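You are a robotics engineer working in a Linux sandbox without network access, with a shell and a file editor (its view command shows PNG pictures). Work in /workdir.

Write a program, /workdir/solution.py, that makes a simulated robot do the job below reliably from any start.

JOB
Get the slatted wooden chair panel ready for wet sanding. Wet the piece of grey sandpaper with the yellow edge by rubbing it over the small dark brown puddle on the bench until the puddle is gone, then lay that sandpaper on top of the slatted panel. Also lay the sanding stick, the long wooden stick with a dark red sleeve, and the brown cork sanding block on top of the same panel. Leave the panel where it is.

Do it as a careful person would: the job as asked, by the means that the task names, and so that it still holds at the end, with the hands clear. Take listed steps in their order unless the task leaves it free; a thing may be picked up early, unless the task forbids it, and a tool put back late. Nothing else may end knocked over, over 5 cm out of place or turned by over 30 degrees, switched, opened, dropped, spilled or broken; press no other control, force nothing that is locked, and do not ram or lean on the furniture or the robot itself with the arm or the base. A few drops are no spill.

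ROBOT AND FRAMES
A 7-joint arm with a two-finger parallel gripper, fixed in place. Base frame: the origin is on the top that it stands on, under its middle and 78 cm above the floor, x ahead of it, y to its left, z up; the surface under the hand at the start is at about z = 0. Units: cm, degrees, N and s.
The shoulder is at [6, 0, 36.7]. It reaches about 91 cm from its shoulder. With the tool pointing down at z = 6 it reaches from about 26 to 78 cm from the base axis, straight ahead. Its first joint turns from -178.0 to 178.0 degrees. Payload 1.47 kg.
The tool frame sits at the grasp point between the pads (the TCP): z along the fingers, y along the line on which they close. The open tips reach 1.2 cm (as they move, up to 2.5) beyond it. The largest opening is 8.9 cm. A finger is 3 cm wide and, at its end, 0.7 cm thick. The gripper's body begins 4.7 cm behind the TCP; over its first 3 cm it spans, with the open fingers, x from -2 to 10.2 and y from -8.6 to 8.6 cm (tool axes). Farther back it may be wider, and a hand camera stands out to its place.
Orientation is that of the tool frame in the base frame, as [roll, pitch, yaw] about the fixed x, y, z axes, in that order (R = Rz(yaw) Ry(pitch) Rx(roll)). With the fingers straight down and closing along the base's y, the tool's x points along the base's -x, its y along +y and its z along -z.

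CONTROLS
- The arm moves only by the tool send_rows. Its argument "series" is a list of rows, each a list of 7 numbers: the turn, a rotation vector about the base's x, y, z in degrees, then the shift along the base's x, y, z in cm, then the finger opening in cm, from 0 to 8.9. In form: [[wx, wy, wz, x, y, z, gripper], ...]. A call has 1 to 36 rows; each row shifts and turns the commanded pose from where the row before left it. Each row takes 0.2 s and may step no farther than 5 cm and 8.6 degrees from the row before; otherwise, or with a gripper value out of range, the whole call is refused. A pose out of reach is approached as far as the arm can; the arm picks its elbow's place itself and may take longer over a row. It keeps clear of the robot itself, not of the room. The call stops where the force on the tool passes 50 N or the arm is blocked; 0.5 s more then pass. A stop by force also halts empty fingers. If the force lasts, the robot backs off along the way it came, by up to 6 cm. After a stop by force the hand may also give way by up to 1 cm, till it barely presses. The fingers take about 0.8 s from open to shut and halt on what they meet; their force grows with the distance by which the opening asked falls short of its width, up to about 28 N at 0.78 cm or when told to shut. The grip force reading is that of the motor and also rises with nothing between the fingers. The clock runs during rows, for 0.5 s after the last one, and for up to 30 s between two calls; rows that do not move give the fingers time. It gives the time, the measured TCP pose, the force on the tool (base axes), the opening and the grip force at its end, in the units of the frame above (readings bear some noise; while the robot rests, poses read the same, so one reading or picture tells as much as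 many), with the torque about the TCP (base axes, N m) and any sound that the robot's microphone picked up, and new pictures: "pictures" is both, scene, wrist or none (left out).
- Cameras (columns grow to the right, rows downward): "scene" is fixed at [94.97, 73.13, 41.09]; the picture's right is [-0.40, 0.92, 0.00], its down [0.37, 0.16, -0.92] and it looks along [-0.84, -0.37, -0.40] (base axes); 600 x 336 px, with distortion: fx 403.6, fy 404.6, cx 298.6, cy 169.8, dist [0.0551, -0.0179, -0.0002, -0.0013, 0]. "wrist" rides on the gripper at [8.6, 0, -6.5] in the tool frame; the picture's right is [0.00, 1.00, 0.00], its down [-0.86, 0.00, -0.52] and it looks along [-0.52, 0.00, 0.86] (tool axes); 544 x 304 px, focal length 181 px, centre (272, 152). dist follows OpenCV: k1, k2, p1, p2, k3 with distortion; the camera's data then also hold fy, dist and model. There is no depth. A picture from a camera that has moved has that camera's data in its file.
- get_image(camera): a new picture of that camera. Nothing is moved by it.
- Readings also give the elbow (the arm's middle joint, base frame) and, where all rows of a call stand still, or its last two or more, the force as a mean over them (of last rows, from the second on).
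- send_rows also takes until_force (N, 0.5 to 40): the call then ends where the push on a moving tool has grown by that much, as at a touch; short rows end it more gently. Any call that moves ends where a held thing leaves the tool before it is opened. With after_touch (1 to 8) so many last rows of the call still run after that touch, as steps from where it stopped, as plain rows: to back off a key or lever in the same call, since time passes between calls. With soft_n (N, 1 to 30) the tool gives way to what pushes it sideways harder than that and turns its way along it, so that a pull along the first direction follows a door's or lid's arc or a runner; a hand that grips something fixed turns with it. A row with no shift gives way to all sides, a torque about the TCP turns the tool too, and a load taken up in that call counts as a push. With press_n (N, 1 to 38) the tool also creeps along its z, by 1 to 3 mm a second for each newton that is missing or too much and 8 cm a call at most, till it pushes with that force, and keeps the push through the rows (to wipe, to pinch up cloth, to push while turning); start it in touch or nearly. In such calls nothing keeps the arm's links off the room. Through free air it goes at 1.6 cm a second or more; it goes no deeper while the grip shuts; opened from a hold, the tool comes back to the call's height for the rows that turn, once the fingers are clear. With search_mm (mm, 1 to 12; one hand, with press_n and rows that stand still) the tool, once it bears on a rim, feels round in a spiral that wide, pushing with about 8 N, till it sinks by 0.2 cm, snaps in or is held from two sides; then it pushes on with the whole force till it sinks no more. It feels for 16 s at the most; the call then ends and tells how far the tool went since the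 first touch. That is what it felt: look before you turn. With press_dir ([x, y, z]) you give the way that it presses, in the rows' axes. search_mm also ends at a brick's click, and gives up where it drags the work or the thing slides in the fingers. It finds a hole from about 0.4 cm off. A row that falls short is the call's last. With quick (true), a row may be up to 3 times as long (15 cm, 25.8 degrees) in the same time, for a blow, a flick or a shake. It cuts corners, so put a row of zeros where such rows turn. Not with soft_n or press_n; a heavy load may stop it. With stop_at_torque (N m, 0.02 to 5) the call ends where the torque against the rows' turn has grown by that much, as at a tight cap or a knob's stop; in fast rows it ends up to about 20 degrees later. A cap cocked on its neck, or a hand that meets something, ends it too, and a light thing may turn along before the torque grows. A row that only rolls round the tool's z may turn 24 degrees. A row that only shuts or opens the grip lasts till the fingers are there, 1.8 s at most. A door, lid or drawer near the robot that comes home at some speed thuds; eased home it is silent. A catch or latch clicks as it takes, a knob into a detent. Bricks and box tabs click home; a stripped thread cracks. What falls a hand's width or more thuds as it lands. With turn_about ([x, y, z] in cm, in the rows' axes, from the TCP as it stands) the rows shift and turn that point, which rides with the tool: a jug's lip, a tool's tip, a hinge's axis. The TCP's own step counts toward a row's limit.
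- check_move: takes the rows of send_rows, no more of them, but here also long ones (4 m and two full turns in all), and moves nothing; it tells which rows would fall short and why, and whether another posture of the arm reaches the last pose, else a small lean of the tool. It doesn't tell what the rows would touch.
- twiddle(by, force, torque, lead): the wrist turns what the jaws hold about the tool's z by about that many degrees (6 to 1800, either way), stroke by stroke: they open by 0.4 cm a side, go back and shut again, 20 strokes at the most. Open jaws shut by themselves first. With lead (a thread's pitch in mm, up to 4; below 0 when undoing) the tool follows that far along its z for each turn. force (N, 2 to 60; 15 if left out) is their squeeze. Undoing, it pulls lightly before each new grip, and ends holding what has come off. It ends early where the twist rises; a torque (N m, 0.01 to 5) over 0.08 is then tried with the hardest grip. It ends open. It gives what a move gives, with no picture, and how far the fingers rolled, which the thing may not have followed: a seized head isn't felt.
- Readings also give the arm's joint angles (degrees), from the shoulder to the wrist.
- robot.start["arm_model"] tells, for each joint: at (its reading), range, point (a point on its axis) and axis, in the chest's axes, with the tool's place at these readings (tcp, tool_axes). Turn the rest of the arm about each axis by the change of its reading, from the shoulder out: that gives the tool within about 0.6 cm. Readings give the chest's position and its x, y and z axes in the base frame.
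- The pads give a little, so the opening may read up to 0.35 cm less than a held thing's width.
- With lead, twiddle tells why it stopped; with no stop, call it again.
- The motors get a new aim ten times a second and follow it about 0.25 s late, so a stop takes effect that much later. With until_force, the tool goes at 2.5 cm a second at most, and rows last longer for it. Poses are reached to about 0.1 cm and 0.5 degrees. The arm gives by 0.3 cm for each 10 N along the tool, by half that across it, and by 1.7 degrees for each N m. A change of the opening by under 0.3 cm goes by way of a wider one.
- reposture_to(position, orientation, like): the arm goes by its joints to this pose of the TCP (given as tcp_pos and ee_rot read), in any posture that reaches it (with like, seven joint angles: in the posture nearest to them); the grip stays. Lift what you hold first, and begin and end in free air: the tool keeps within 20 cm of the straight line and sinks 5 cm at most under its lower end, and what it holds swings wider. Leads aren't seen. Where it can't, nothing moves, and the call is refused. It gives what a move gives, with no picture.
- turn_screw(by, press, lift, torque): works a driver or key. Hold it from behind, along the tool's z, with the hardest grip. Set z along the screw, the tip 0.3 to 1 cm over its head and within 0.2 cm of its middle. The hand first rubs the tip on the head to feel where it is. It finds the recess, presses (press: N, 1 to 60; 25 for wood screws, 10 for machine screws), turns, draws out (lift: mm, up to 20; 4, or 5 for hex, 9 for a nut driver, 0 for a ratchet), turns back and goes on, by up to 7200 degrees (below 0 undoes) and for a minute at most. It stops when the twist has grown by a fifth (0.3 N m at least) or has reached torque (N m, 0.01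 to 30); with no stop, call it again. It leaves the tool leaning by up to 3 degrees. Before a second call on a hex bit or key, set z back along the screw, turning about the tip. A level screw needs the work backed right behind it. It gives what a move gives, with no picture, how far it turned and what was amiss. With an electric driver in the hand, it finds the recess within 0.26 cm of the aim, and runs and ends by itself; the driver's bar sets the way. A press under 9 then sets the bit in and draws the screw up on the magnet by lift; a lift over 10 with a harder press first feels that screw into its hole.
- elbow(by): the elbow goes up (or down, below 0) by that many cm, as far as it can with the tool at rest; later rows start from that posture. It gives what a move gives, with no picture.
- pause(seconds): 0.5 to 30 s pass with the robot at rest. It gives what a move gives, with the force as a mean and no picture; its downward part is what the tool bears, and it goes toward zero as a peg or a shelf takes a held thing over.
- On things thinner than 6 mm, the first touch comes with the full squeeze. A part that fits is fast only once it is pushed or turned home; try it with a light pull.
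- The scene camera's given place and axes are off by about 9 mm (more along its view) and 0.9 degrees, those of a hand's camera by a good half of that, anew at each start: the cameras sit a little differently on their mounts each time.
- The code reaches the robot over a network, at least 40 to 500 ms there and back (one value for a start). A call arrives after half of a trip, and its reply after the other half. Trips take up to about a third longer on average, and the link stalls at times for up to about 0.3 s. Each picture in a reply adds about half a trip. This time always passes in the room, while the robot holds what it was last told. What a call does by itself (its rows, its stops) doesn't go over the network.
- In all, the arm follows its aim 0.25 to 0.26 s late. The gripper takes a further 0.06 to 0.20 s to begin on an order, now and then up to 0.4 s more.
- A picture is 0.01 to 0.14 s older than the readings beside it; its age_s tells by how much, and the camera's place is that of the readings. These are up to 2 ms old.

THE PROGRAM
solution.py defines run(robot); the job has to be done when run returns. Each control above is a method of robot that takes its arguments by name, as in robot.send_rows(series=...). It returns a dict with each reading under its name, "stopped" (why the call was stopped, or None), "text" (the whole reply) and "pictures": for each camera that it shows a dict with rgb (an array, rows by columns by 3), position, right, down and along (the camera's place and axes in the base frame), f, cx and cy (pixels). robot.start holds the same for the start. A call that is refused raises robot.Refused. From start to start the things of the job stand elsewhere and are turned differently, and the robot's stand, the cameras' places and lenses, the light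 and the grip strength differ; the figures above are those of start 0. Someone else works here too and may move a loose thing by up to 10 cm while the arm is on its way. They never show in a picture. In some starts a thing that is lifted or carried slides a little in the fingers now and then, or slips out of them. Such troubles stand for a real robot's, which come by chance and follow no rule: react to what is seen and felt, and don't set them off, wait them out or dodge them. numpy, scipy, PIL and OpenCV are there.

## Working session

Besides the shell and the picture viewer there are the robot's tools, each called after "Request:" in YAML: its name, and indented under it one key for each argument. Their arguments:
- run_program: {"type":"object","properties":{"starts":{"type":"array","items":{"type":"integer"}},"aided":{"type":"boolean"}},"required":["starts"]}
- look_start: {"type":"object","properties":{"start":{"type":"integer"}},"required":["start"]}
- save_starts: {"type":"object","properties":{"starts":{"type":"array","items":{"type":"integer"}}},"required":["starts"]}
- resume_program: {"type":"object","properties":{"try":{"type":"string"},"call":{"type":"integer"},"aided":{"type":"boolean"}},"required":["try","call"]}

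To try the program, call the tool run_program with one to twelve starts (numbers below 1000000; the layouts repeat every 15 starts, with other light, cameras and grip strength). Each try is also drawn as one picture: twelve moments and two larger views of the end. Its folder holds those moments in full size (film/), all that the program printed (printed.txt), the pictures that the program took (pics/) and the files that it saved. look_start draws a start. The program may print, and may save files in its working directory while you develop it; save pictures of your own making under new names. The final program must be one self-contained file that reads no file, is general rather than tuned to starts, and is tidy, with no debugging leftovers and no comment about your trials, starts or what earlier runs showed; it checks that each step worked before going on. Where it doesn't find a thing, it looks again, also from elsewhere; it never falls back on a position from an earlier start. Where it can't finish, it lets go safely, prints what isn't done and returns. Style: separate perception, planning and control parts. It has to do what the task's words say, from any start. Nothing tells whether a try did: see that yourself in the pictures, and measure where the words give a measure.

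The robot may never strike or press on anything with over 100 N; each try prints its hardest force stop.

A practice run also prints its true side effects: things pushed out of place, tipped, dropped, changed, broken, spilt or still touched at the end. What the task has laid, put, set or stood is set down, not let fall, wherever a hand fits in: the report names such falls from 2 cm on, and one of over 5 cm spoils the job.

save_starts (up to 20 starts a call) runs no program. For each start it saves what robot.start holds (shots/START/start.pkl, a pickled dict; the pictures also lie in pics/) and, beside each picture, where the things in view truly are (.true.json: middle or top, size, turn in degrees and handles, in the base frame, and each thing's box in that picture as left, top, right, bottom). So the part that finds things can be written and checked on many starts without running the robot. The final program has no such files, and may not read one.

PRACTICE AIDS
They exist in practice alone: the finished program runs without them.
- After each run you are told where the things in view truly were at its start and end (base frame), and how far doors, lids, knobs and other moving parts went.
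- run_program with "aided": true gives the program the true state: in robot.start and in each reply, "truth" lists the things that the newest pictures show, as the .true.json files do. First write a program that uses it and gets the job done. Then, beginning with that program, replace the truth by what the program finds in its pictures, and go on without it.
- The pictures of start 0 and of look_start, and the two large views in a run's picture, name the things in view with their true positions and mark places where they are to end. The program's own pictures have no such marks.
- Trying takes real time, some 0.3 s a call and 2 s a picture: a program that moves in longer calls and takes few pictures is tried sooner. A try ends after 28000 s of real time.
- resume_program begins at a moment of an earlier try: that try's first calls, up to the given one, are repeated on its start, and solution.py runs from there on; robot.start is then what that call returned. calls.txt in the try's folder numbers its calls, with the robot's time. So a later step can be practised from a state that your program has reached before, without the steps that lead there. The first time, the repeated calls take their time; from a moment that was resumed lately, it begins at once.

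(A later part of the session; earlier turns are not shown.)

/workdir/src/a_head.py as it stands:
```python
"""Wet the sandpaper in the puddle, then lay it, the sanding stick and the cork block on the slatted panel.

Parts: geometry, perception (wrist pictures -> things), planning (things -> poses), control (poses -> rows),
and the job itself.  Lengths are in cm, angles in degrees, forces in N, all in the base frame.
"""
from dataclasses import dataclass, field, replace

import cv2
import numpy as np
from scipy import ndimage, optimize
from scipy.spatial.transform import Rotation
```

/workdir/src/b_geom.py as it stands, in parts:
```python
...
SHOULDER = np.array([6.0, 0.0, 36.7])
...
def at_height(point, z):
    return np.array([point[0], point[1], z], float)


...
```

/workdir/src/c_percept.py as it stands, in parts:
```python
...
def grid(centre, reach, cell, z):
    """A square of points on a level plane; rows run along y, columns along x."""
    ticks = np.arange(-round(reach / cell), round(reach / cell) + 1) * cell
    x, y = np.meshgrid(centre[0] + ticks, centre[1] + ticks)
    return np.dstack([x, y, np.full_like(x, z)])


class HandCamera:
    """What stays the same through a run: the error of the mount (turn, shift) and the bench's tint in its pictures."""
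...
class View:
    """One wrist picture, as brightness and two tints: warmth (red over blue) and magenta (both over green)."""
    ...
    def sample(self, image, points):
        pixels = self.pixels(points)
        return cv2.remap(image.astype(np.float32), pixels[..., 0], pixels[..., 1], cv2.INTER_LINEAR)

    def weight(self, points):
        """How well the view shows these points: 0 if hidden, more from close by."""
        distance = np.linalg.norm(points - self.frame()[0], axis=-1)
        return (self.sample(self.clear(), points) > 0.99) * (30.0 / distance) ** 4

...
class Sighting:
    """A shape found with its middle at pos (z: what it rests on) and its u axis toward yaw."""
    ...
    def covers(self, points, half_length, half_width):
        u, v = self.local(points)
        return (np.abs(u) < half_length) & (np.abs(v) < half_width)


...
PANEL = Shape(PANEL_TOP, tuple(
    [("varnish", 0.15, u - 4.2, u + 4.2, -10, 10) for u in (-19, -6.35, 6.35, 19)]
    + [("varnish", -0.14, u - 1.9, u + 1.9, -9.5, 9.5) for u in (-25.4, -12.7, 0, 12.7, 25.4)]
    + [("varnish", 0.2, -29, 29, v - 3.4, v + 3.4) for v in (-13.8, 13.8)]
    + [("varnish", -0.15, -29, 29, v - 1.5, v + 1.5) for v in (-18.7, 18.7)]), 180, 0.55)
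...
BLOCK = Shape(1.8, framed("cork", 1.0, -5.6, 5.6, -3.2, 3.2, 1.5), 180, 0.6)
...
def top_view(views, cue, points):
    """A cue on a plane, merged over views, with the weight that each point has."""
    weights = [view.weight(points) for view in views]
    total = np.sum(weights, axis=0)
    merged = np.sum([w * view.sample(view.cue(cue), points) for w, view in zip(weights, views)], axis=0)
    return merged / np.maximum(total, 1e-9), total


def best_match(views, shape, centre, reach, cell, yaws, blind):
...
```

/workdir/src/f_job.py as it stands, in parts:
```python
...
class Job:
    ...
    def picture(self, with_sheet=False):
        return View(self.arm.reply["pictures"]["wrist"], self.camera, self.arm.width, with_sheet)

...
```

View /workdir/tmp/a.png

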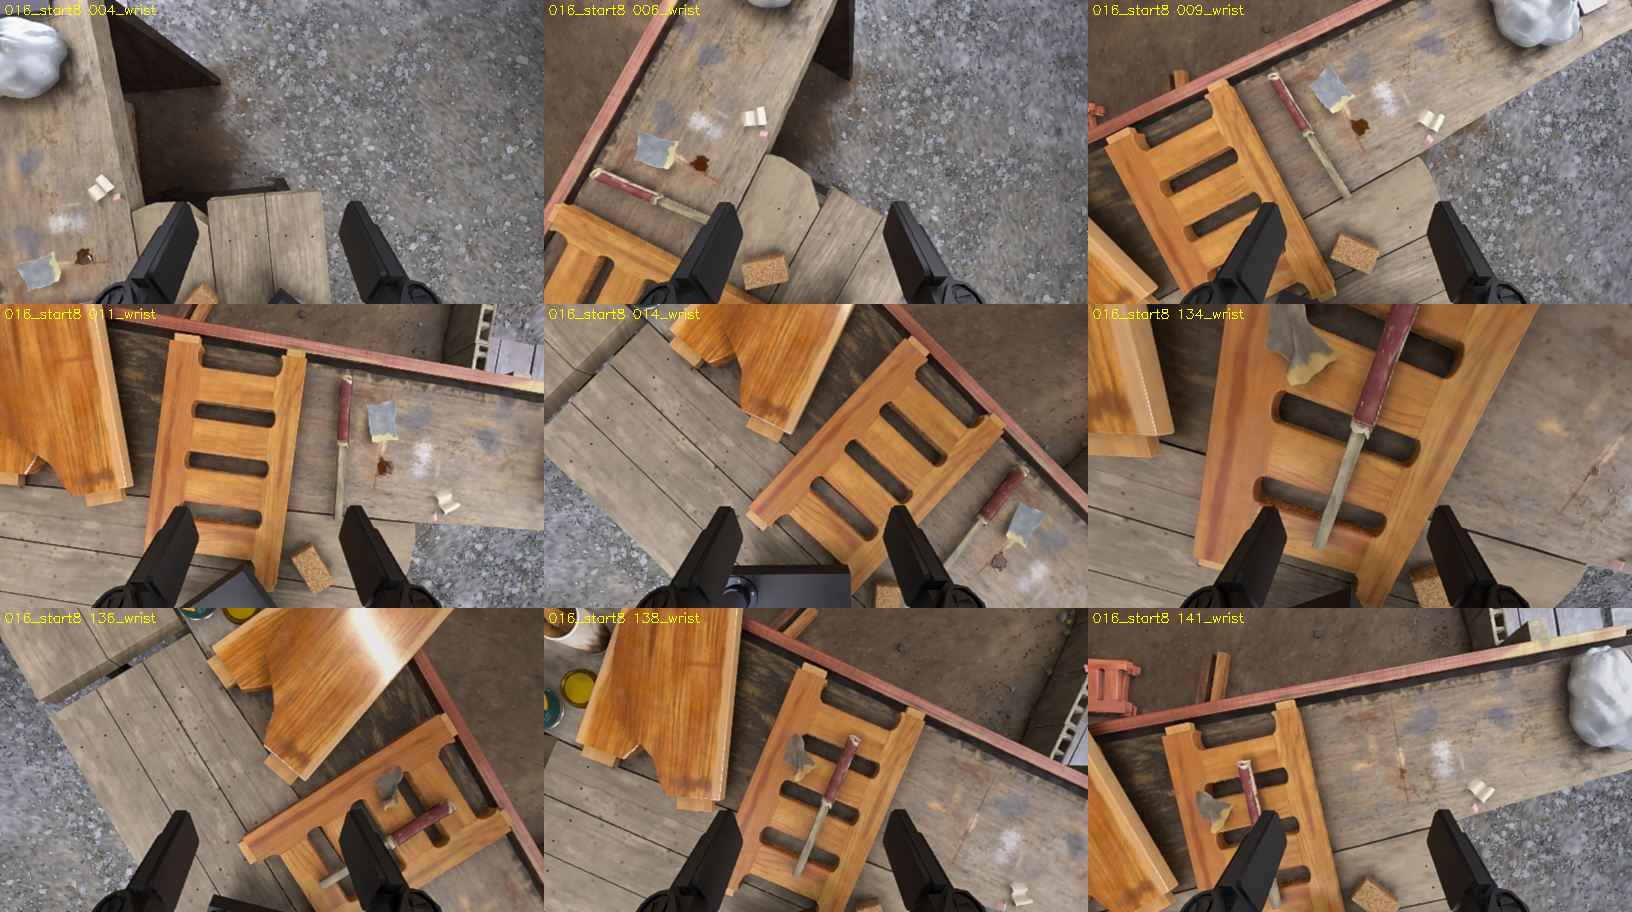

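View /workdir/runs/016_start8/film.png

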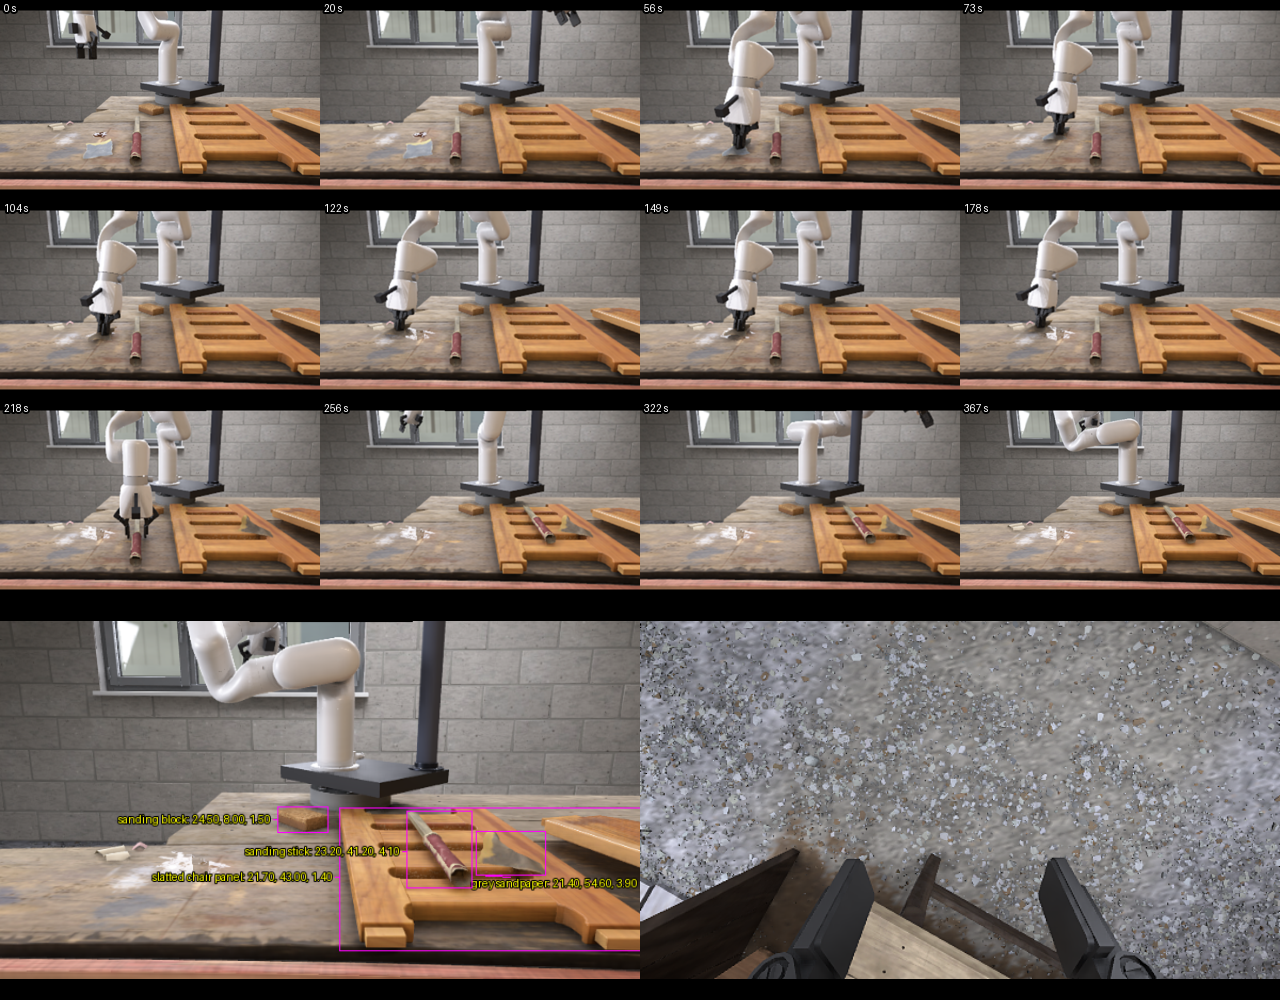

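```bash
cd /workdir; sed -n 108,128p runs/016_start8/log.txt | cut -c1-200; cat > dev/ld.py <<'E'
import pickle,sys,numpy as np
exec(''.join(open('/workdir/src/'+f).read() for f in ['a_head.py','b_geom.py','c_percept.py','d_plan.py']),globals())
def load(d):
    D=pickle.load(open('/workdir/runs/'+d+'/dump.pkl','rb'))
    cam=HandCamera(); cam.mount=D['mount']; cam.bench_tint=D['tint']
    V={s[0]:View(s[2]['wrist'],cam,s[3]) for s in D['shots'] if 'wrist' in s[2]}
    T={s[0]:{t['name']:t for t in (s[4] or [])} for s in D['shots']}
    W={s[0]:s[1] for s in D['shots']}
    panel=Sighting(PANEL,D['panel'][0],D['panel'][1],1)
    return D,cam,V,T,W,panel
E
cat > /tmp/t.py <<'E'
exec(open('/workdir/dev/ld.py').read())
D,cam,V,T,W,panel=load('016_start8')
S=[V[k] for k in sorted(V)[:5]]
print(cam.mount,cam.bench_tint,panel)
onp=lambda p:panel.covers(p,31.5,17.7)
print(best_match(S,BLOCK,at_height(SHOULDER,0),92,0.5,np.arange(0,180,10),onp))
print(best_match(S,BLOCK,np.array([24.5,8,0]),5,0.5,np.arange(0,180,10),onp))
pts=grid((35,20),60,0.2,1.8)
m,w=top_view(S,'cork',pts)
cv2.imwrite('/workdir/tmp/a.png',np.hstack([m*255,(w>0)*100+onp(pts)*100])[::-1])
E
python3 /tmp/t.py
```

```text
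108 t238.2 locate/sweep/look p[-7.44, 50.35, 37.78] F[1.1, 0.3, 0.2] w8.89 g0.0   
109 t239.1 sweep/look/grip p[-7.43, 50.34, 37.77] F[-0.6, -0.3, -0.5] w8.89 g0.0   paper[21.4, 54.6, 3.9] stick[23.2, 41.2, 4.1]y47 t0 block[24.5, 8.0, 1.5]y-94 t0
110 t241.7 locate/sweep/look p[23.71, 49.03, 37.89] F[0.6, -0.7, 0.2] w8.89 g0.0   
111 t242.6 sweep/look/grip p[23.7, 49.03, 37.88] F[0.5, -0.8, -0.2] w8.89 g0.1   paper[21.4, 54.6, 3.9] stick[23.2, 41.2, 4.1]y47 t0 block[24.5, 8.0, 1.5]y-94 t0
112 t245.3 locate/sweep/look p[48.61, 29.53, 38.03] F[-0.2, -0.1, 0.6] w8.89 g0.0   
113 t246.2 sweep/look/grip p[48.61, 29.53, 38.02] F[0.1, -1.0, -0.1] w8.89 g0.0   paper[21.4, 54.6, 3.9] stick[23.2, 41.2, 4.1]y47 t0 block[24.5, 8.0, 1.5]y-94 t0
114 t248.8 locate/sweep/look p[58.03, -0.1, 37.9] F[-0.5, -0.6, -0.1] w8.89 g0.1   
115 t249.7 sweep/look/grip p[58.05, -0.08, 37.94] F[-0.5, 0.2, 0.8] w8.89 g0.1   paper[21.4, 54.6, 3.9] stick[23.2, 41.2, 4.1]y47 t0 block[24.5, 8.0, 1.5]y-94 t0
116 t252.3 locate/sweep/look p[48.58, -30.09, 37.99] F[0.1, 0.3, 0.3] w8.89 g0.0   
117 t253.3 sweep/look/grip p[48.59, -30.08, 37.99] F[0.9, 0.5, -1.1] w8.89 g0.1   paper[21.4, 54.6, 3.9] stick[23.2, 41.2, 4.1]y47 t0 block[24.5, 8.0, 1.5]y-94 t0
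118 t256.1 locate/sweep/look p[23.74, -48.89, 38.27] F[0.6, 0.5, -0.5] w8.89 g0.0   
119 t257.1 sweep/look/grip p[23.77, -48.88, 38.25] F[-0.6, -0.5, 0.3] w8.89 g0.0   paper[21.4, 54.6, 3.9] stick[23.2, 41.2, 4.1]y47 t0 block[24.5, 8.0, 1.5]y-94 t0
120 t259.7 locate/sweep/look p[-7.4, -50.5, 38.02] F[0.2, 1.3, -0.1] w8.89 g0.0   
121 t260.6 sweep/look/grip p[-7.39, -50.5, 38.02] F[-0.4, 0.1, -0.1] w8.89 g0.2   paper[21.4, 54.6, 3.9] stick[23.2, 41.2, 4.1]y47 t0 block[24.5, 8.0, 1.5]y-94 t0
122 t266.8 locate/sweep/look p[-33.49, 33.31, 37.77] F[0.5, 1.1, -0.7] w8.89 g0.0   
123 t267.7 sweep/look/grip p[-33.52, 33.28, 37.76] F[-0.3, -0.2, -0.1] w8.89 g0.0   paper[21.4, 54.6, 3.9] stick[23.2, 41.2, 4.1]y47 t0 block[24.5, 8.0, 1.5]y-94 t0
124 t271.0 locate/sweep/look p[-3.9, 50.93, 38.4] F[0.3, 0.2, -1.0] w8.89 g0.1   
125 t271.9 sweep/look/grip p[-3.92, 50.94, 38.44] F[0.2, 0.8, 0.2] w8.89 g0.1   paper[21.4, 54.6, 3.9] stick[23.2, 41.2, 4.1]y47 t0 block[24.5, 8.0, 1.5]y-94 t0
126 t272.9 locate/sweep/look p[-3.92, 50.94, 38.43] F[-0.2, 0.4, -0.6] w8.89 g0.1   
127 t273.8 sweep/look/grip p[-3.92, 50.94, 38.43] F[0.2, -0.6, 0.4] w8.89 g0.0   paper[21.4, 54.6, 3.9] stick[23.2, 41.2, 4.1]y47 t0 block[24.5, 8.0, 1.5]y-94 t0
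128 t274.9 locate/sweep/look p[-3.92, 50.94, 38.43] F[0.2, 0.7, -0.5] w8.89 g0.0   
[-0.65352993  0.1312083   0.24089135  0.3078084  -0.57319476 -0.02152591] [ 0.22569326 -0.01585657] Sighting(shape=Shape(height=2.7, patches=(('varnish', 0.15, -23.2, -14.8, -10, 10), ('varnish', 0.15, -10.55, -2.1499999999999995, -10, 10), ('varnish', 0.15, 2.1499999999999995, 10.55, -10, 10), ('varnish', 0.15, 14.8, 23.2, -10, 10), ('varnish', -0.14, -27.299999999999997, -23.5, -9.5, 9.5), ('varnish', -0.14, -14.6, -10.799999999999999, -9.5, 9.5), ('varnish', -0.14, -1.9, 1.9, -9.5, 9.5), ('varnish', -0.14, 10.799999999999999, 14.6, -9.5, 9.5), ('varnish', -0.14, 23.5, 27.299999999999997, -9.5, 9.5), ('varnish', 0.2, -29, 29, -17.2, -10.4), ('varnish', 0.2, -29, 29, 10.4, 17.2), ('varnish', -0.15, -29, 29, -20.2, -17.2), ('varnish', -0.15, -29, 29, 17.2, 20.2)), period=180, least_score=0.55), pos=array([22.  , 42.85,  0.  ]), yaw=46.875613059416324, score=1)
Sighting(shape=Shape(height=1.8, patches=(('cork', 1.0, -5.6, 5.6, -3.2, 3.2), ('cork', -0.3, -5.6, 5.6, 3.2, 4.7), ('cork', -0.3, -5.6, 5.6, -4.7, -3.2), ('cork', -0.2, 5.6, 7.1, -3.2, 3.2), ('cork', -0.2, -7.1, -5.6, -3.2, 3.2)), period=180, least_score=0.6), pos=array([24.5,  8. ,  0. ]), yaw=80.0, score=0.5743287205696106)
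Sighting(shape=Shape(height=1.8, patches=(('cork', 1.0, -5.6, 5.6, -3.2, 3.2), ('cork', -0.3, -5.6, 5.6, 3.2, 4.7), ('cork', -0.3, -5.6, 5.6, -4.7, -3.2), ('cork', -0.2, 5.6, 7.1, -3.2, 3.2), ('cork', -0.2, -7.1, -5.6, -3.2, 3.2)), period=180, least_score=0.6), pos=array([24.5,  8. ,  0. ]), yaw=80.0, score=0.5743287205696106)[ WARN:0@1.466] global loadsave.cpp:1063 imwrite_ Unsupported depth image for selected encoder is fallbacked to CV_8U.
```

View /workdir/tmp/a.png

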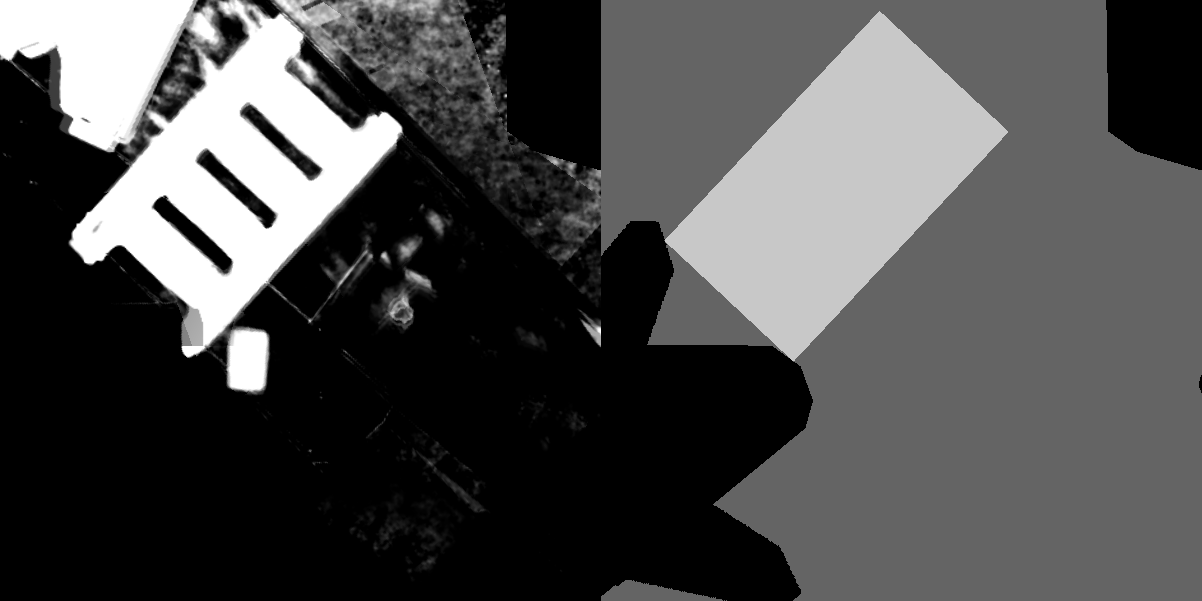

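```bash
cd /workdir; cat > dev/res.py <<'E'
exec(open('/workdir/dev/ld.py').read())
rows=[]
for d in sys.argv[1:]:
    D,cam,V,T,W,panel=load(d)
    site=D['puddle']; pts=grid(site,11,0.08,0)
    vs=[View(D['bare'],cam,8.9)]+[V[k] for k in sorted(V) if any('wipe' in w for w in W[k])][:3]
    while len(vs)<4: vs.append(None)
    best=sorted([k for k in V if k>max([j for j in V if any('wipe' in w for w in W[j])])],key=lambda k:-V[k].weight(site[None,None])[0,0])[:2]
    vs+= [V[k] for k in best]
    ims=[(v.sample(v.picture['rgb'],pts)[::-1,:,::-1].clip(0,255).astype(np.uint8).copy() if v else np.zeros(pts.shape,np.uint8)) for v in vs]
    cv2.putText(ims[0],d,(4,14),0,0.45,(0,0,255),1)
    rows.append(np.hstack(ims))
cv2.imwrite('/workdir/tmp/a.png',np.vstack(rows))
E
python3 dev/res.py 016_start0 016_start4 016_start8 016_start9
```

```text
(no output)
```

View /workdir/tmp/a.png

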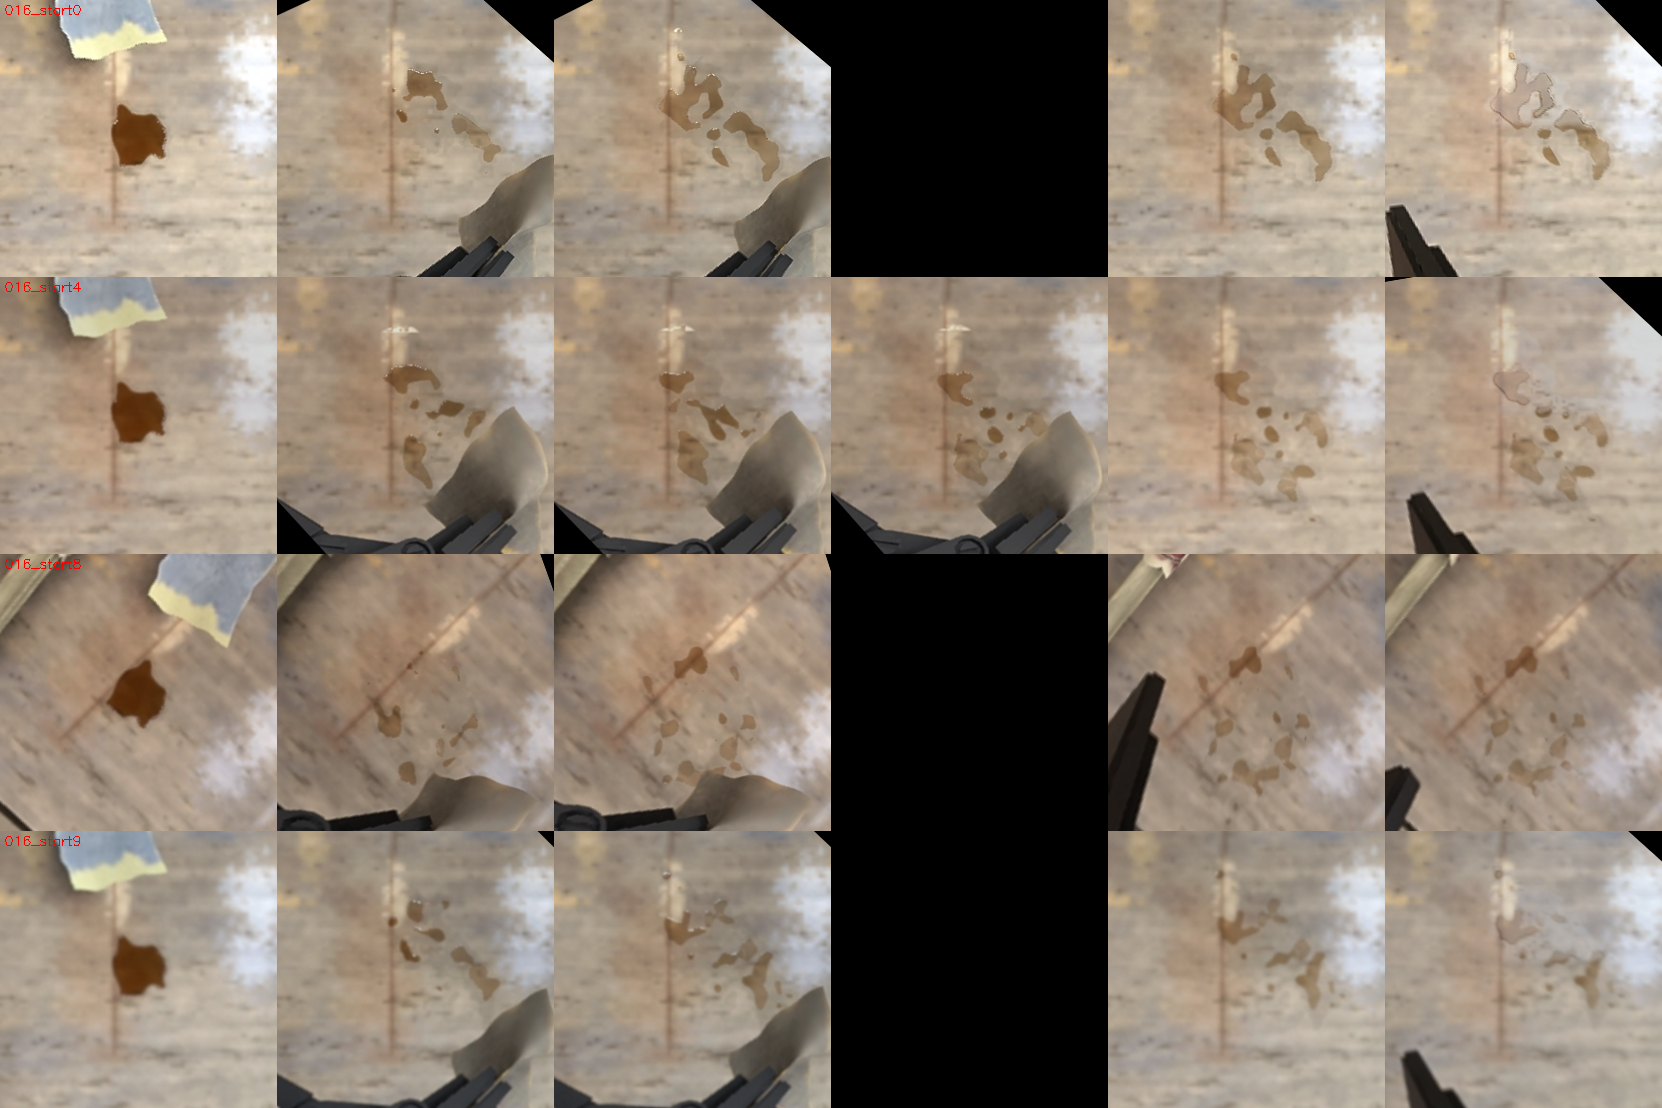

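```bash
cd /workdir; ls runs; ls tmp dev; cat dev/od.py; for d in runs/00[5-9]* runs/01[0-3]*; do echo "== $d $(wc -l < $d/calls.txt) $(ls $d/pics | wc -l)"; done
```

```text
002_start0
003_start0
004_start0
005_start0
006_start0
007_start0
008_start0
009_start0
010_start0
011_start0
012_start0
013_start0
014_start1
014_start13
014_start14
014_start15
014_start2
014_start3
014_start4
014_start5
014_start6
014_start7
014_start8
014_start9
015_start19
015_start2
015_start3
015_start4
015_start5
015_start8
016_start0
016_start4
016_start8
016_start9
dev:
base.py
data.py
e1.py
e10.py
e11.py
e12.py
e13.py
e14.py
e2.py
e3.py
e4.py
e5.py
e6.py
e7.py
e8.py
e9.py
hook.py
ld.py
mont.py
od.py
ortho.py
res.py
t1.py

tmp:
a.png
b.png
col.py
m_scene0.png
m_scene1.png
m_wrist0.png
m_wrist1.png
opt.py
plan.py
import sys; sys.path.insert(0,'/workdir/dev')
from ortho import *
import glob
def get(f,c=(52,52)):
    im=np.log(ortho(load(f),c,9,0.1).astype(float)+2)
    return im
ref_files=sorted(glob.glob('/workdir/runs/004_start0/pics/0[1-4]*_scene.png'))[1:]+sorted(glob.glob('/workdir/runs/003_start0/pics/01[1-7]_scene.png'))
def norm(im,ref): return im-np.median((im-ref).reshape(-1,3)[(im.sum(2)>6).ravel()],0)
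if __name__=='__main__':
    fs=sys.argv[1:]
    r0=get(ref_files[0]); st=np.array([norm(get(f),r0) for f in ref_files+fs])
    ref=np.take_along_axis(st,np.argsort(st.sum(3,keepdims=True),0)[-2][None].repeat(3,3),0)[0]
    out=[]
    for f in fs:
        d=ref-norm(get(f),ref); d=cv2.GaussianBlur(d,(0,0),1)
        m=(d[...,2]>0.16)&(ref.sum(2)>6)&(get(f).sum(2)>6)&(np.hypot(*(np.mgrid[:180,:180]-90))<80)
        print(f,'area %.1f'%(m.sum()*.01),'left %.1f%%'%((d[m].sum(0)@[-1,0,1])*.01/.292),'max',np.percentile(d[m],90,axis=0).round(2) if m.any() else 0)
        o=np.hstack([np.clip(np.exp(get(f))[:,:,::-1],0,255),np.clip(255-d[...,2:]*400,0,255).repeat(3,2)]).astype(np.uint8).copy()
        q=f.split('/'); cv2.putText(o,q[-3][:3]+' '+q[-1][:3],(4,14),0,0.45,(0,0,255),1); out.append(o)
    while len(out)%4: out.append(out[0]*0)
    cv2.imwrite('/workdir/tmp/a.png',np.vstack([np.hstack(out[i:i+4]) for i in range(0,len(out),4)]))
== runs/005_start0 32 22
== runs/006_start0 20 36
== runs/007_start0 49 20
== runs/008_start0 70 16
== runs/009_start0 34 26
== runs/010_start0 50 28
== runs/011_start0 40 24
== runs/012_start0 28 20
== runs/013_start0 55 16
```

```bash
cd /workdir; for k in 7 8 9 10 11 12 13; do echo "#### e$k"; cat dev/e$k.py; done | cut -c1-220
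```

```text
#### e7
def run(robot):
    a=Arm(robot); a.g=0
    pud=np.array([51.8,52.0,0])
    z=az(pud); u=unit(z); v=unit(z+90)
    R=tool_R(z,0,z)
    view=pud-u*9+[0,0,14]
    def look():
        a.go(a.p+[0,0,4]); a.go(view,R,pictures='scene')
    def down(p):
        a.go(tcp_for(p+[0,0,1.5],R,0),R)
        a.go(tcp_for(p+[0,0,-1],R,0),R,step=0.3,until_force=2)
        print(a.p,a.last['contact_force'])
    c=pud+[0.5,-1,0]
    down(c)
    circ=[np.array([np.cos(t),np.sin(t),0])*2.5 for t in np.linspace(0,4*np.pi,17)]
    a.send([[0]*7]*3,press_n=18,press_dir=[0,0,-1])
    a.send(path_rows([np.zeros(3)]+circ+[np.zeros(3)],0,2),press_n=18,press_dir=[0,0,-1])
    print(a.p,a.last['contact_force'])
    look()
    # far end of the sheet on the residue
    R0=R
    R=tool_R(z,-25,z)
    down(c-u*5); robot.pause(seconds=3)
    a.send(path_rows([np.zeros(3),v*2,-v*2,np.zeros(3)],0,0.5),press_n=3,press_dir=[0,0,-1],pictures='wrist')
    R=R0; look()
    down(c)
    a.send([[0]*6+[g] for g in [0,1,2,3,4,5,6,6]],press_n=3,pictures='wrist'); a.g=6
    a.go(a.p+[0,0,3],pictures='wrist')
    robot.pause(seconds=10)
    a.g=3
    a.go(a.p+[0,0,-3.5],step=0.3,until_force=2)
    a.send([[0]*6+[g] for g in [3,3,2,1,0,0,0]],press_n=6,pictures='wrist'); a.g=0
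    look()
#### e8
def run(robot):
    a=Arm(robot)
    sp=np.array([49,63.6,0]); pud=np.array([51.8,52.0,0])
    z=az(sp); u=unit(z); v=unit(z+90)
    R=tool_R(z,15,z); W=2.4
    a.go(tcp_for(sp-u*1.5+[0,0,2],R,W),R,g=W,pictures='both')
    a.go(tcp_for(sp-u*1.5+[0,0,-1],R,W),R,step=0.3,until_force=3)
    a.send([[0]*6+[W]]*2+[[0]*6+[g] for g in [1.6,0.8,0,0,0]],press_n=6,press_dir=[0,0,-1]); a.g=0
    print(a.last['width'])
    a.go(a.p+[0,0,4],pictures='wrist')
    print(a.truth('grey sandpaper'))
    z=az(pud); R=tool_R(z,5,z); view=pud-u*9+[0,0,14]
    def look():
        a.go(a.p+[0,0,4]); a.go(view,R,pictures='both')
    def down(p):
        a.go(tcp_for(p+[0,0,1.5],R,0),R)
        a.go(tcp_for(p+[0,0,-1],R,0),R,step=0.3,until_force=2)
    for k in range(3):
        ts=np.linspace(0,6*np.pi,25)
        sp_=[np.array([np.cos(t),np.sin(t),0])*(4.0-3.5*t/ts[-1]) for t in ts]
        down(pud+sp_[0])
        rows=path_rows(sp_,0,0.9)
        for i in range(0,len(rows),36): a.send(rows[i:i+36],press_n=3,press_dir=[0,0,-1])
        look()
    print(a.truth('grey sandpaper'))
    down(pud)
    a.go(a.p+[0,0,0.2])
    a.grip(3,2); a.go(a.p+[0,0,3],pictures='wrist')
    print(a.truth('grey sandpaper'))
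    robot.pause(seconds=10)
    a.g=4.5
    a.go(a.p+[0,0,-3.5],step=0.3,until_force=2)
    a.send([[0]*6+[g] for g in [4.5,4.5,3.5,2.5,1.5,0.5,0,0]],press_n=6,pictures='wrist'); a.g=0
    look()
#### e9
def run(robot):
    a=Arm(robot); a.g=0
    pud=np.array([51.8,52.0,0])
    z=az(pud); R=tool_R(z,3,z); u=unit(z); v=unit(z+90); view=pud-u*9+[0,0,14]
    def look():
        a.go(a.p+[0,0,4]); a.go(view,R,pictures='both')
    def down(p):
        a.go(tcp_for(p+[0,0,1.5],R,0),R)
        a.go(tcp_for(p+[0,0,-1],R,0),R,step=0.3,until_force=2)
    def spiral(r0,r1,turns,step,F,g=0):
        ts=np.linspace(0,2*turns*np.pi,8*turns+1)
        sp_=[np.array([np.cos(t),np.sin(t),0])*(r0+(r1-r0)*t/ts[-1]) for t in ts]
        down(pud+sp_[0])
        rows=path_rows(sp_,g,step)
        for i in range(0,len(rows),36): a.send(rows[i:i+36],press_n=F,press_dir=[0,0,-1])
    spiral(4.5,0.5,3,0.7,3); look()
    spiral(4.5,0.5,2,0.9,3); look()
    down(pud)
    a.grip(1.2,2); robot.pause(seconds=5)
    a.send(path_rows([np.zeros(3),v*2,-v*2,np.zeros(3)],1.2,0.3),pictures='wrist')
    robot.pause(seconds=5)
    a.go(a.p+[0,0,1.5],pictures='wrist')
    print(a.truth('grey sandpaper'))
    a.grip(0,2)
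    look()
    # long outward strokes
    for k in range(2):
        for ang in ([0,180] if k else [90,270]):
            d=unit(ang)
            down(pud-d*4)
            a.send(path_rows([-d*4,d*8],0,1.5),press_n=4,press_dir=[0,0,-1]); a.go(a.p+[0,0,2])
        look()
#### e10
def run(robot):
    a=Arm(robot); a.g=0
    pud=np.array([51.8,52.0,0])
    z=az([49,63.6]); R=tool_R(z,15,z); u=unit(z); v=unit(z+90); view=pud-u*9+[0,0,14]
    def look():
        a.go(a.p+[0,0,4]); a.go(view,R,pictures='both'); print('look',a.truth('grey sandpaper')['centre'],a.last['width'],a.last['grip_force'])
    def down(p):
        a.go(tcp_for(p+[0,0,1.5],R,0),R)
        a.go(tcp_for(p+[0,0,-1],R,0),R,step=0.3,until_force=1.5)
    down(pud)
    a.go(a.p+[0,0,0.1])
    for g in [0.6,0.4,0.3,0.2,0.12]:
        a.grip(1.2,1); a.grip(g,2)
        a.go(a.p+[0,0,1.5],pictures='wrist')
        t=a.truth('grey sandpaper'); print(g,a.last['width'],a.last['grip_force'],t['centre'])
        if t['centre'][2]>1.1: break
        a.go(a.p+[0,0,-1.5],step=0.5)
    G=a.g
    look()
    for k in range(3):
        e1,e2=(u,v) if k%2==0 else (v,u)
        pts=[np.zeros(3)]
        for i,o in enumerate(np.linspace(-2,2,3)):
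            s=1 if i%2 else -1
            pts+=[e1*o+e2*2.5*s,e1*o-e2*2.5*s]
        pts.append(np.zeros(3))
        down(pud); a.go(a.p+[0,0,0.05])
        rows=path_rows(pts,G,0.5)
        for i in range(0,len(rows),36):
            a.send(rows[i:i+36]); print(a.p,a.last['contact_force'])
        look()
#### e11
def run(robot):
    a=Arm(robot); a.g=0
    pud=np.array([51.8,52.0,0])
    z=az([49,63.6]); R=tool_R(z,15,z); u=unit(z); v=unit(z+90); view=pud-u*9+[0,0,14]
    def down(p):
        a.go(tcp_for(p+[0,0,1.5],R,0),R)
        a.go(tcp_for(p+[0,0,-1],R,0),R,step=0.3,until_force=1.5)
    def slide(pts,step):
        rows=path_rows([np.zeros(3)]+pts,a.g,step)
        for i in range(0,len(rows),36): a.send(rows[i:i+36])
        print(a.p,a.last['contact_force'])
    down(pud)
    a.grip(1.0,2); a.go(a.p+[0,0,0.3]); p0=a.p
    robot.pause(seconds=5)
    slide([v*3,-v*3,v*0],0.3); robot.pause(seconds=5)
    slide([v*13],0.6)
    a.grip(1.0,1,pictures='both'); print(a.truth('grey sandpaper')['centre'])
    slide([-v*17],0.4); robot.pause(seconds=3)
    slide([v*17],0.3)
    a.grip(1.0,1,pictures='both'); print(a.truth('grey sandpaper')['centre'])
    a.grip(0,2); robot.pause(seconds=3)
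    a.go(a.p+[0,0,3],pictures='both'); robot.pause(seconds=10)
    a.go(a.p+[-5,0,6],pictures='both'); print(a.truth('grey sandpaper')['centre'])
#### e12
def run(robot):
    a=Arm(robot); a.g=0
    pud=np.array([51.8,52.0,0])
    z=az([49,63.6]); R=tool_R(z,15,z); u=unit(z); v=unit(z+90); view=pud-u*9+[0,0,14]
    def down(p):
        a.go(tcp_for(p+[0,0,2],R,0),R)
        a.go(tcp_for(p+[0,0,-1],R,0),R,step=0.3,until_force=1.5)
    def slide(pts,step,**k):
        rows=path_rows([np.zeros(3)]+pts,a.g,step)
        for i in range(0,len(rows),36): a.send(rows[i:i+36],**k)
        print(a.p,a.last['contact_force'])
    def look():
        a.grip(0,1); a.go(a.p+[0,0,4]); a.go(view,R,pictures='both')
    b1=np.array([49.8,53.8,0]); b2=np.array([50.8,47.9,0])
    down(b1+v*1.5); a.grip(1.0,1); a.go(a.p+[0,0,0.3]); robot.pause(seconds=6); slide([-v*3],0.15); robot.pause(seconds=6); look()
    down(b2); a.grip(1.0,1); slide([v*2.5,-v*2.5,v*2.5,-v*2.5,v*0],0.8,press_n=2,press_dir=[0,0,-1]); a.go(a.p+[0,0,0.3]); robot.pause(seconds=4); look()
    down(b1); a.grip(1.0,1); a.go(a.p+[0,0,0.3]); slide([v*3,-v*3]*4+[v*0],1.5); look()
#### e13
import pickle
class Arm:
    def __init__(s,robot):
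        s.robot=robot; s.reply=robot.start; s.aim=Pose.from_reading(s.reply); s.opening=8.9; s.shots=[]
    def go(s,goal,pictures=None):
        a=s.aim
        def mid(t):
            pos=polar(bearing(a.pos)+t*wrap(bearing(goal.pos)-bearing(a.pos)),radius(a.pos)*(1-t)+radius(goal.pos)*t,a.pos[2]*(1-t)+goal.pos[2]*t)
            return Pose(pos,bearing(pos)+a.twist*(1-t)+goal.twist*t,a.lean*(1-t)+goal.lean*t)
        for n in range(1,200):
            ps=[mid(k/n) for k in range(n+1)]
            rows=[list(Rotation.from_matrix(q.axes@p.axes.T).as_rotvec(degrees=True))+list(q.pos-p.pos)+[s.opening] for p,q in zip(ps,ps[1:])]
            r=np.array(rows)
            if np.linalg.norm(r[:,:3],axis=1).max()<8.3 and np.linalg.norm(r[:,3:6],axis=1).max()<4.8: break
        rows+=[[0]*6+[s.opening]]
        s.reply=s.robot.send_rows(series=[[float(x) for x in r] for r in rows],**({'pictures':pictures} if pictures else {}))
        s.aim=goal
        err=np.linalg.norm(np.array(s.reply['tcp_pos'])-goal.pos)
        if err>0.3 or s.reply['stopped']: print('off',err,s.reply['stopped'],s.reply['joint angles'])
        if err>0.6: s.aim=Pose.from_reading(s.reply)
def run(robot):
    a=Arm(robot)
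    T={t['name']:t for t in robot.start['truth']}
    sc=robot.start['pictures']['scene']
    c=sc['position']-sc['along']*sc['position'][2]/sc['along'][2]
    az=bearing(c); print('centre',c.round(),round(az),robot.start['joint angles'])
    az=55
    p=Pose(polar(az-35,42,38),az-35,heading(az-35)*31)
    a.reply=robot.reposture_to(position=list(p.pos),orientation=list(Rotation.from_matrix(p.axes).as_euler('xyz',degrees=True)),like=[az-35,-30,0,130,0,20,0])
    print(a.reply['time_s'],a.reply['joint angles'],a.reply['stopped']); a.aim=Pose.from_reading(a.reply)
    shots=[]
    def shot(tag,pose):
        a.go(pose,'wrist'); shots.append((tag,a.reply['pictures']['wrist'],a.reply['tcp_pos'],a.reply['ee_rot'],a.reply['truth']))
    for d in (-35,0,35): shot('survey',Pose(polar(az+d,42,38),az+d,heading(az+d)*31))
    sp=np.array(T['grey sandpaper']['centre']); b=bearing(sp)
    shot('paper',Pose(polar(b-4,radius(sp)-14,16),b-4,heading(b-4)*31))
    for name,h in (('sanding stick',18),('sanding block',13)):
        t=T[name]; c=np.array(t['centre']); yaw=bearing(c)+wrap(t['yaw']-bearing(c),180)
        shot(name,Pose(c+UP*h,yaw))
        if name=='sanding block': print(robot.check_move(series=[[0,0,0,0,0,-h,8.9]])['text'])
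    pickle.dump((shots,T,robot.start['pictures']),open('shots.pkl','wb'))
```

```bash
cd /workdir; python3 dev/res.py 015_start19 015_start2 015_start3 015_start4 2>&1 | tail -3; ls runs/015_start2 | head; cat runs/015_start*/printed.txt | head -40
```

```text
                      ~~~~^^^
  File "<string>", line 4, in load
FileNotFoundError: [Errno 2] No such file or directory: '/workdir/runs/015_start19/dump.pkl'
calls.txt
film
film.png
pics
printed.txt
solution.py
W 5.5 F 8 lean 32.0 tips [58.07 62.43  0.1 ] [58.  62.4  0. ] [46.6, 86.8, 8.6, 38.8, -14.5, 23.1, 6.1]
[0.1, -1.4, 5.6]
[-0.1, -0.4, 7.5] 0.57 4.2
width 0.15 [57.7, 62.4, 2.5] 0.56 4.7
W 4.5 F 6 lean 22.0 tips [53.16 62.41  0.14] [53.1 62.4  0. ] [47.4, 82.3, 13.0, 42.3, -19.0, 34.5, 7.5]
[-0.9, -0.1, 5.4]
[0.1, 1.1, 6.4] 0.18 25.6
width 0.18 [52.5, 61.9, 2.8] 0.68 4.9
W 3.6 F 10 lean 22.0 tips [53.14 62.44  0.09] [53.1 62.4  0. ] [47.2, 82.7, 13.8, 41.6, -19.5, 35.3, 7.3]
[-1.2, -2.5, 6.8]
[0.5, 0.4, 9.6] 0.75 3.0
width 0.15 [52.9, 62.1, 1.7] 0.72 3.6
W 4.5 F 6 lean 32.0 tips [58.03 62.39  0.11] [58.  62.4  0. ] [48.0, 85.3, 4.9, 41.1, -8.8, 21.9, 4.1]
[-1.5, 0.0, 5.0]
[0.2, -0.1, 6.4] 0.61 3.5
width 0.56 [57.6, 62.1, 2.7] 0.72 4.7
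W 4.5 F 12 lean 32.0 tips [58.03 62.45  0.12] [58.  62.4  0. ] [46.8, 85.9, 7.7, 40.1, -12.9, 22.6, 5.5]
[-1.1, -1.9, 6.7]
[1.0, -1.9, 11.8] 0.24 6.9
width 0.2 [57.2, 62.1, 1.4] 0.72 3.5
W 4.5 F 8 lean 0.0 tips [60.74 27.36  0.14] [60.7 27.3  0. ] [17.6, 54.6, 10.5, 88.7, -13.7, 37.9, 7.9]
[-1.9, -0.6, 7.5]
[-2.0, 0.1, 7.4] 0.59 4.6
width 0.5 [60.1, 27.0, 2.5] 0.75 4.2
```

```bash
cd /workdir; python3 dev/ortho.py tmp/a.png 6 52 52 10 0.075 runs/003_start0/pics/000_wrist.png $(for r in 007 008 009 010 011 012 013; do for f in runs/${r}_start0/pics/*_wrist.png; do python3 - <<E
import json
p=json.load(open("${f%.png}.json"))
if p['position'][2]>14: print("$f")
E
done; done | head -35)
```

```text
(no output)
```

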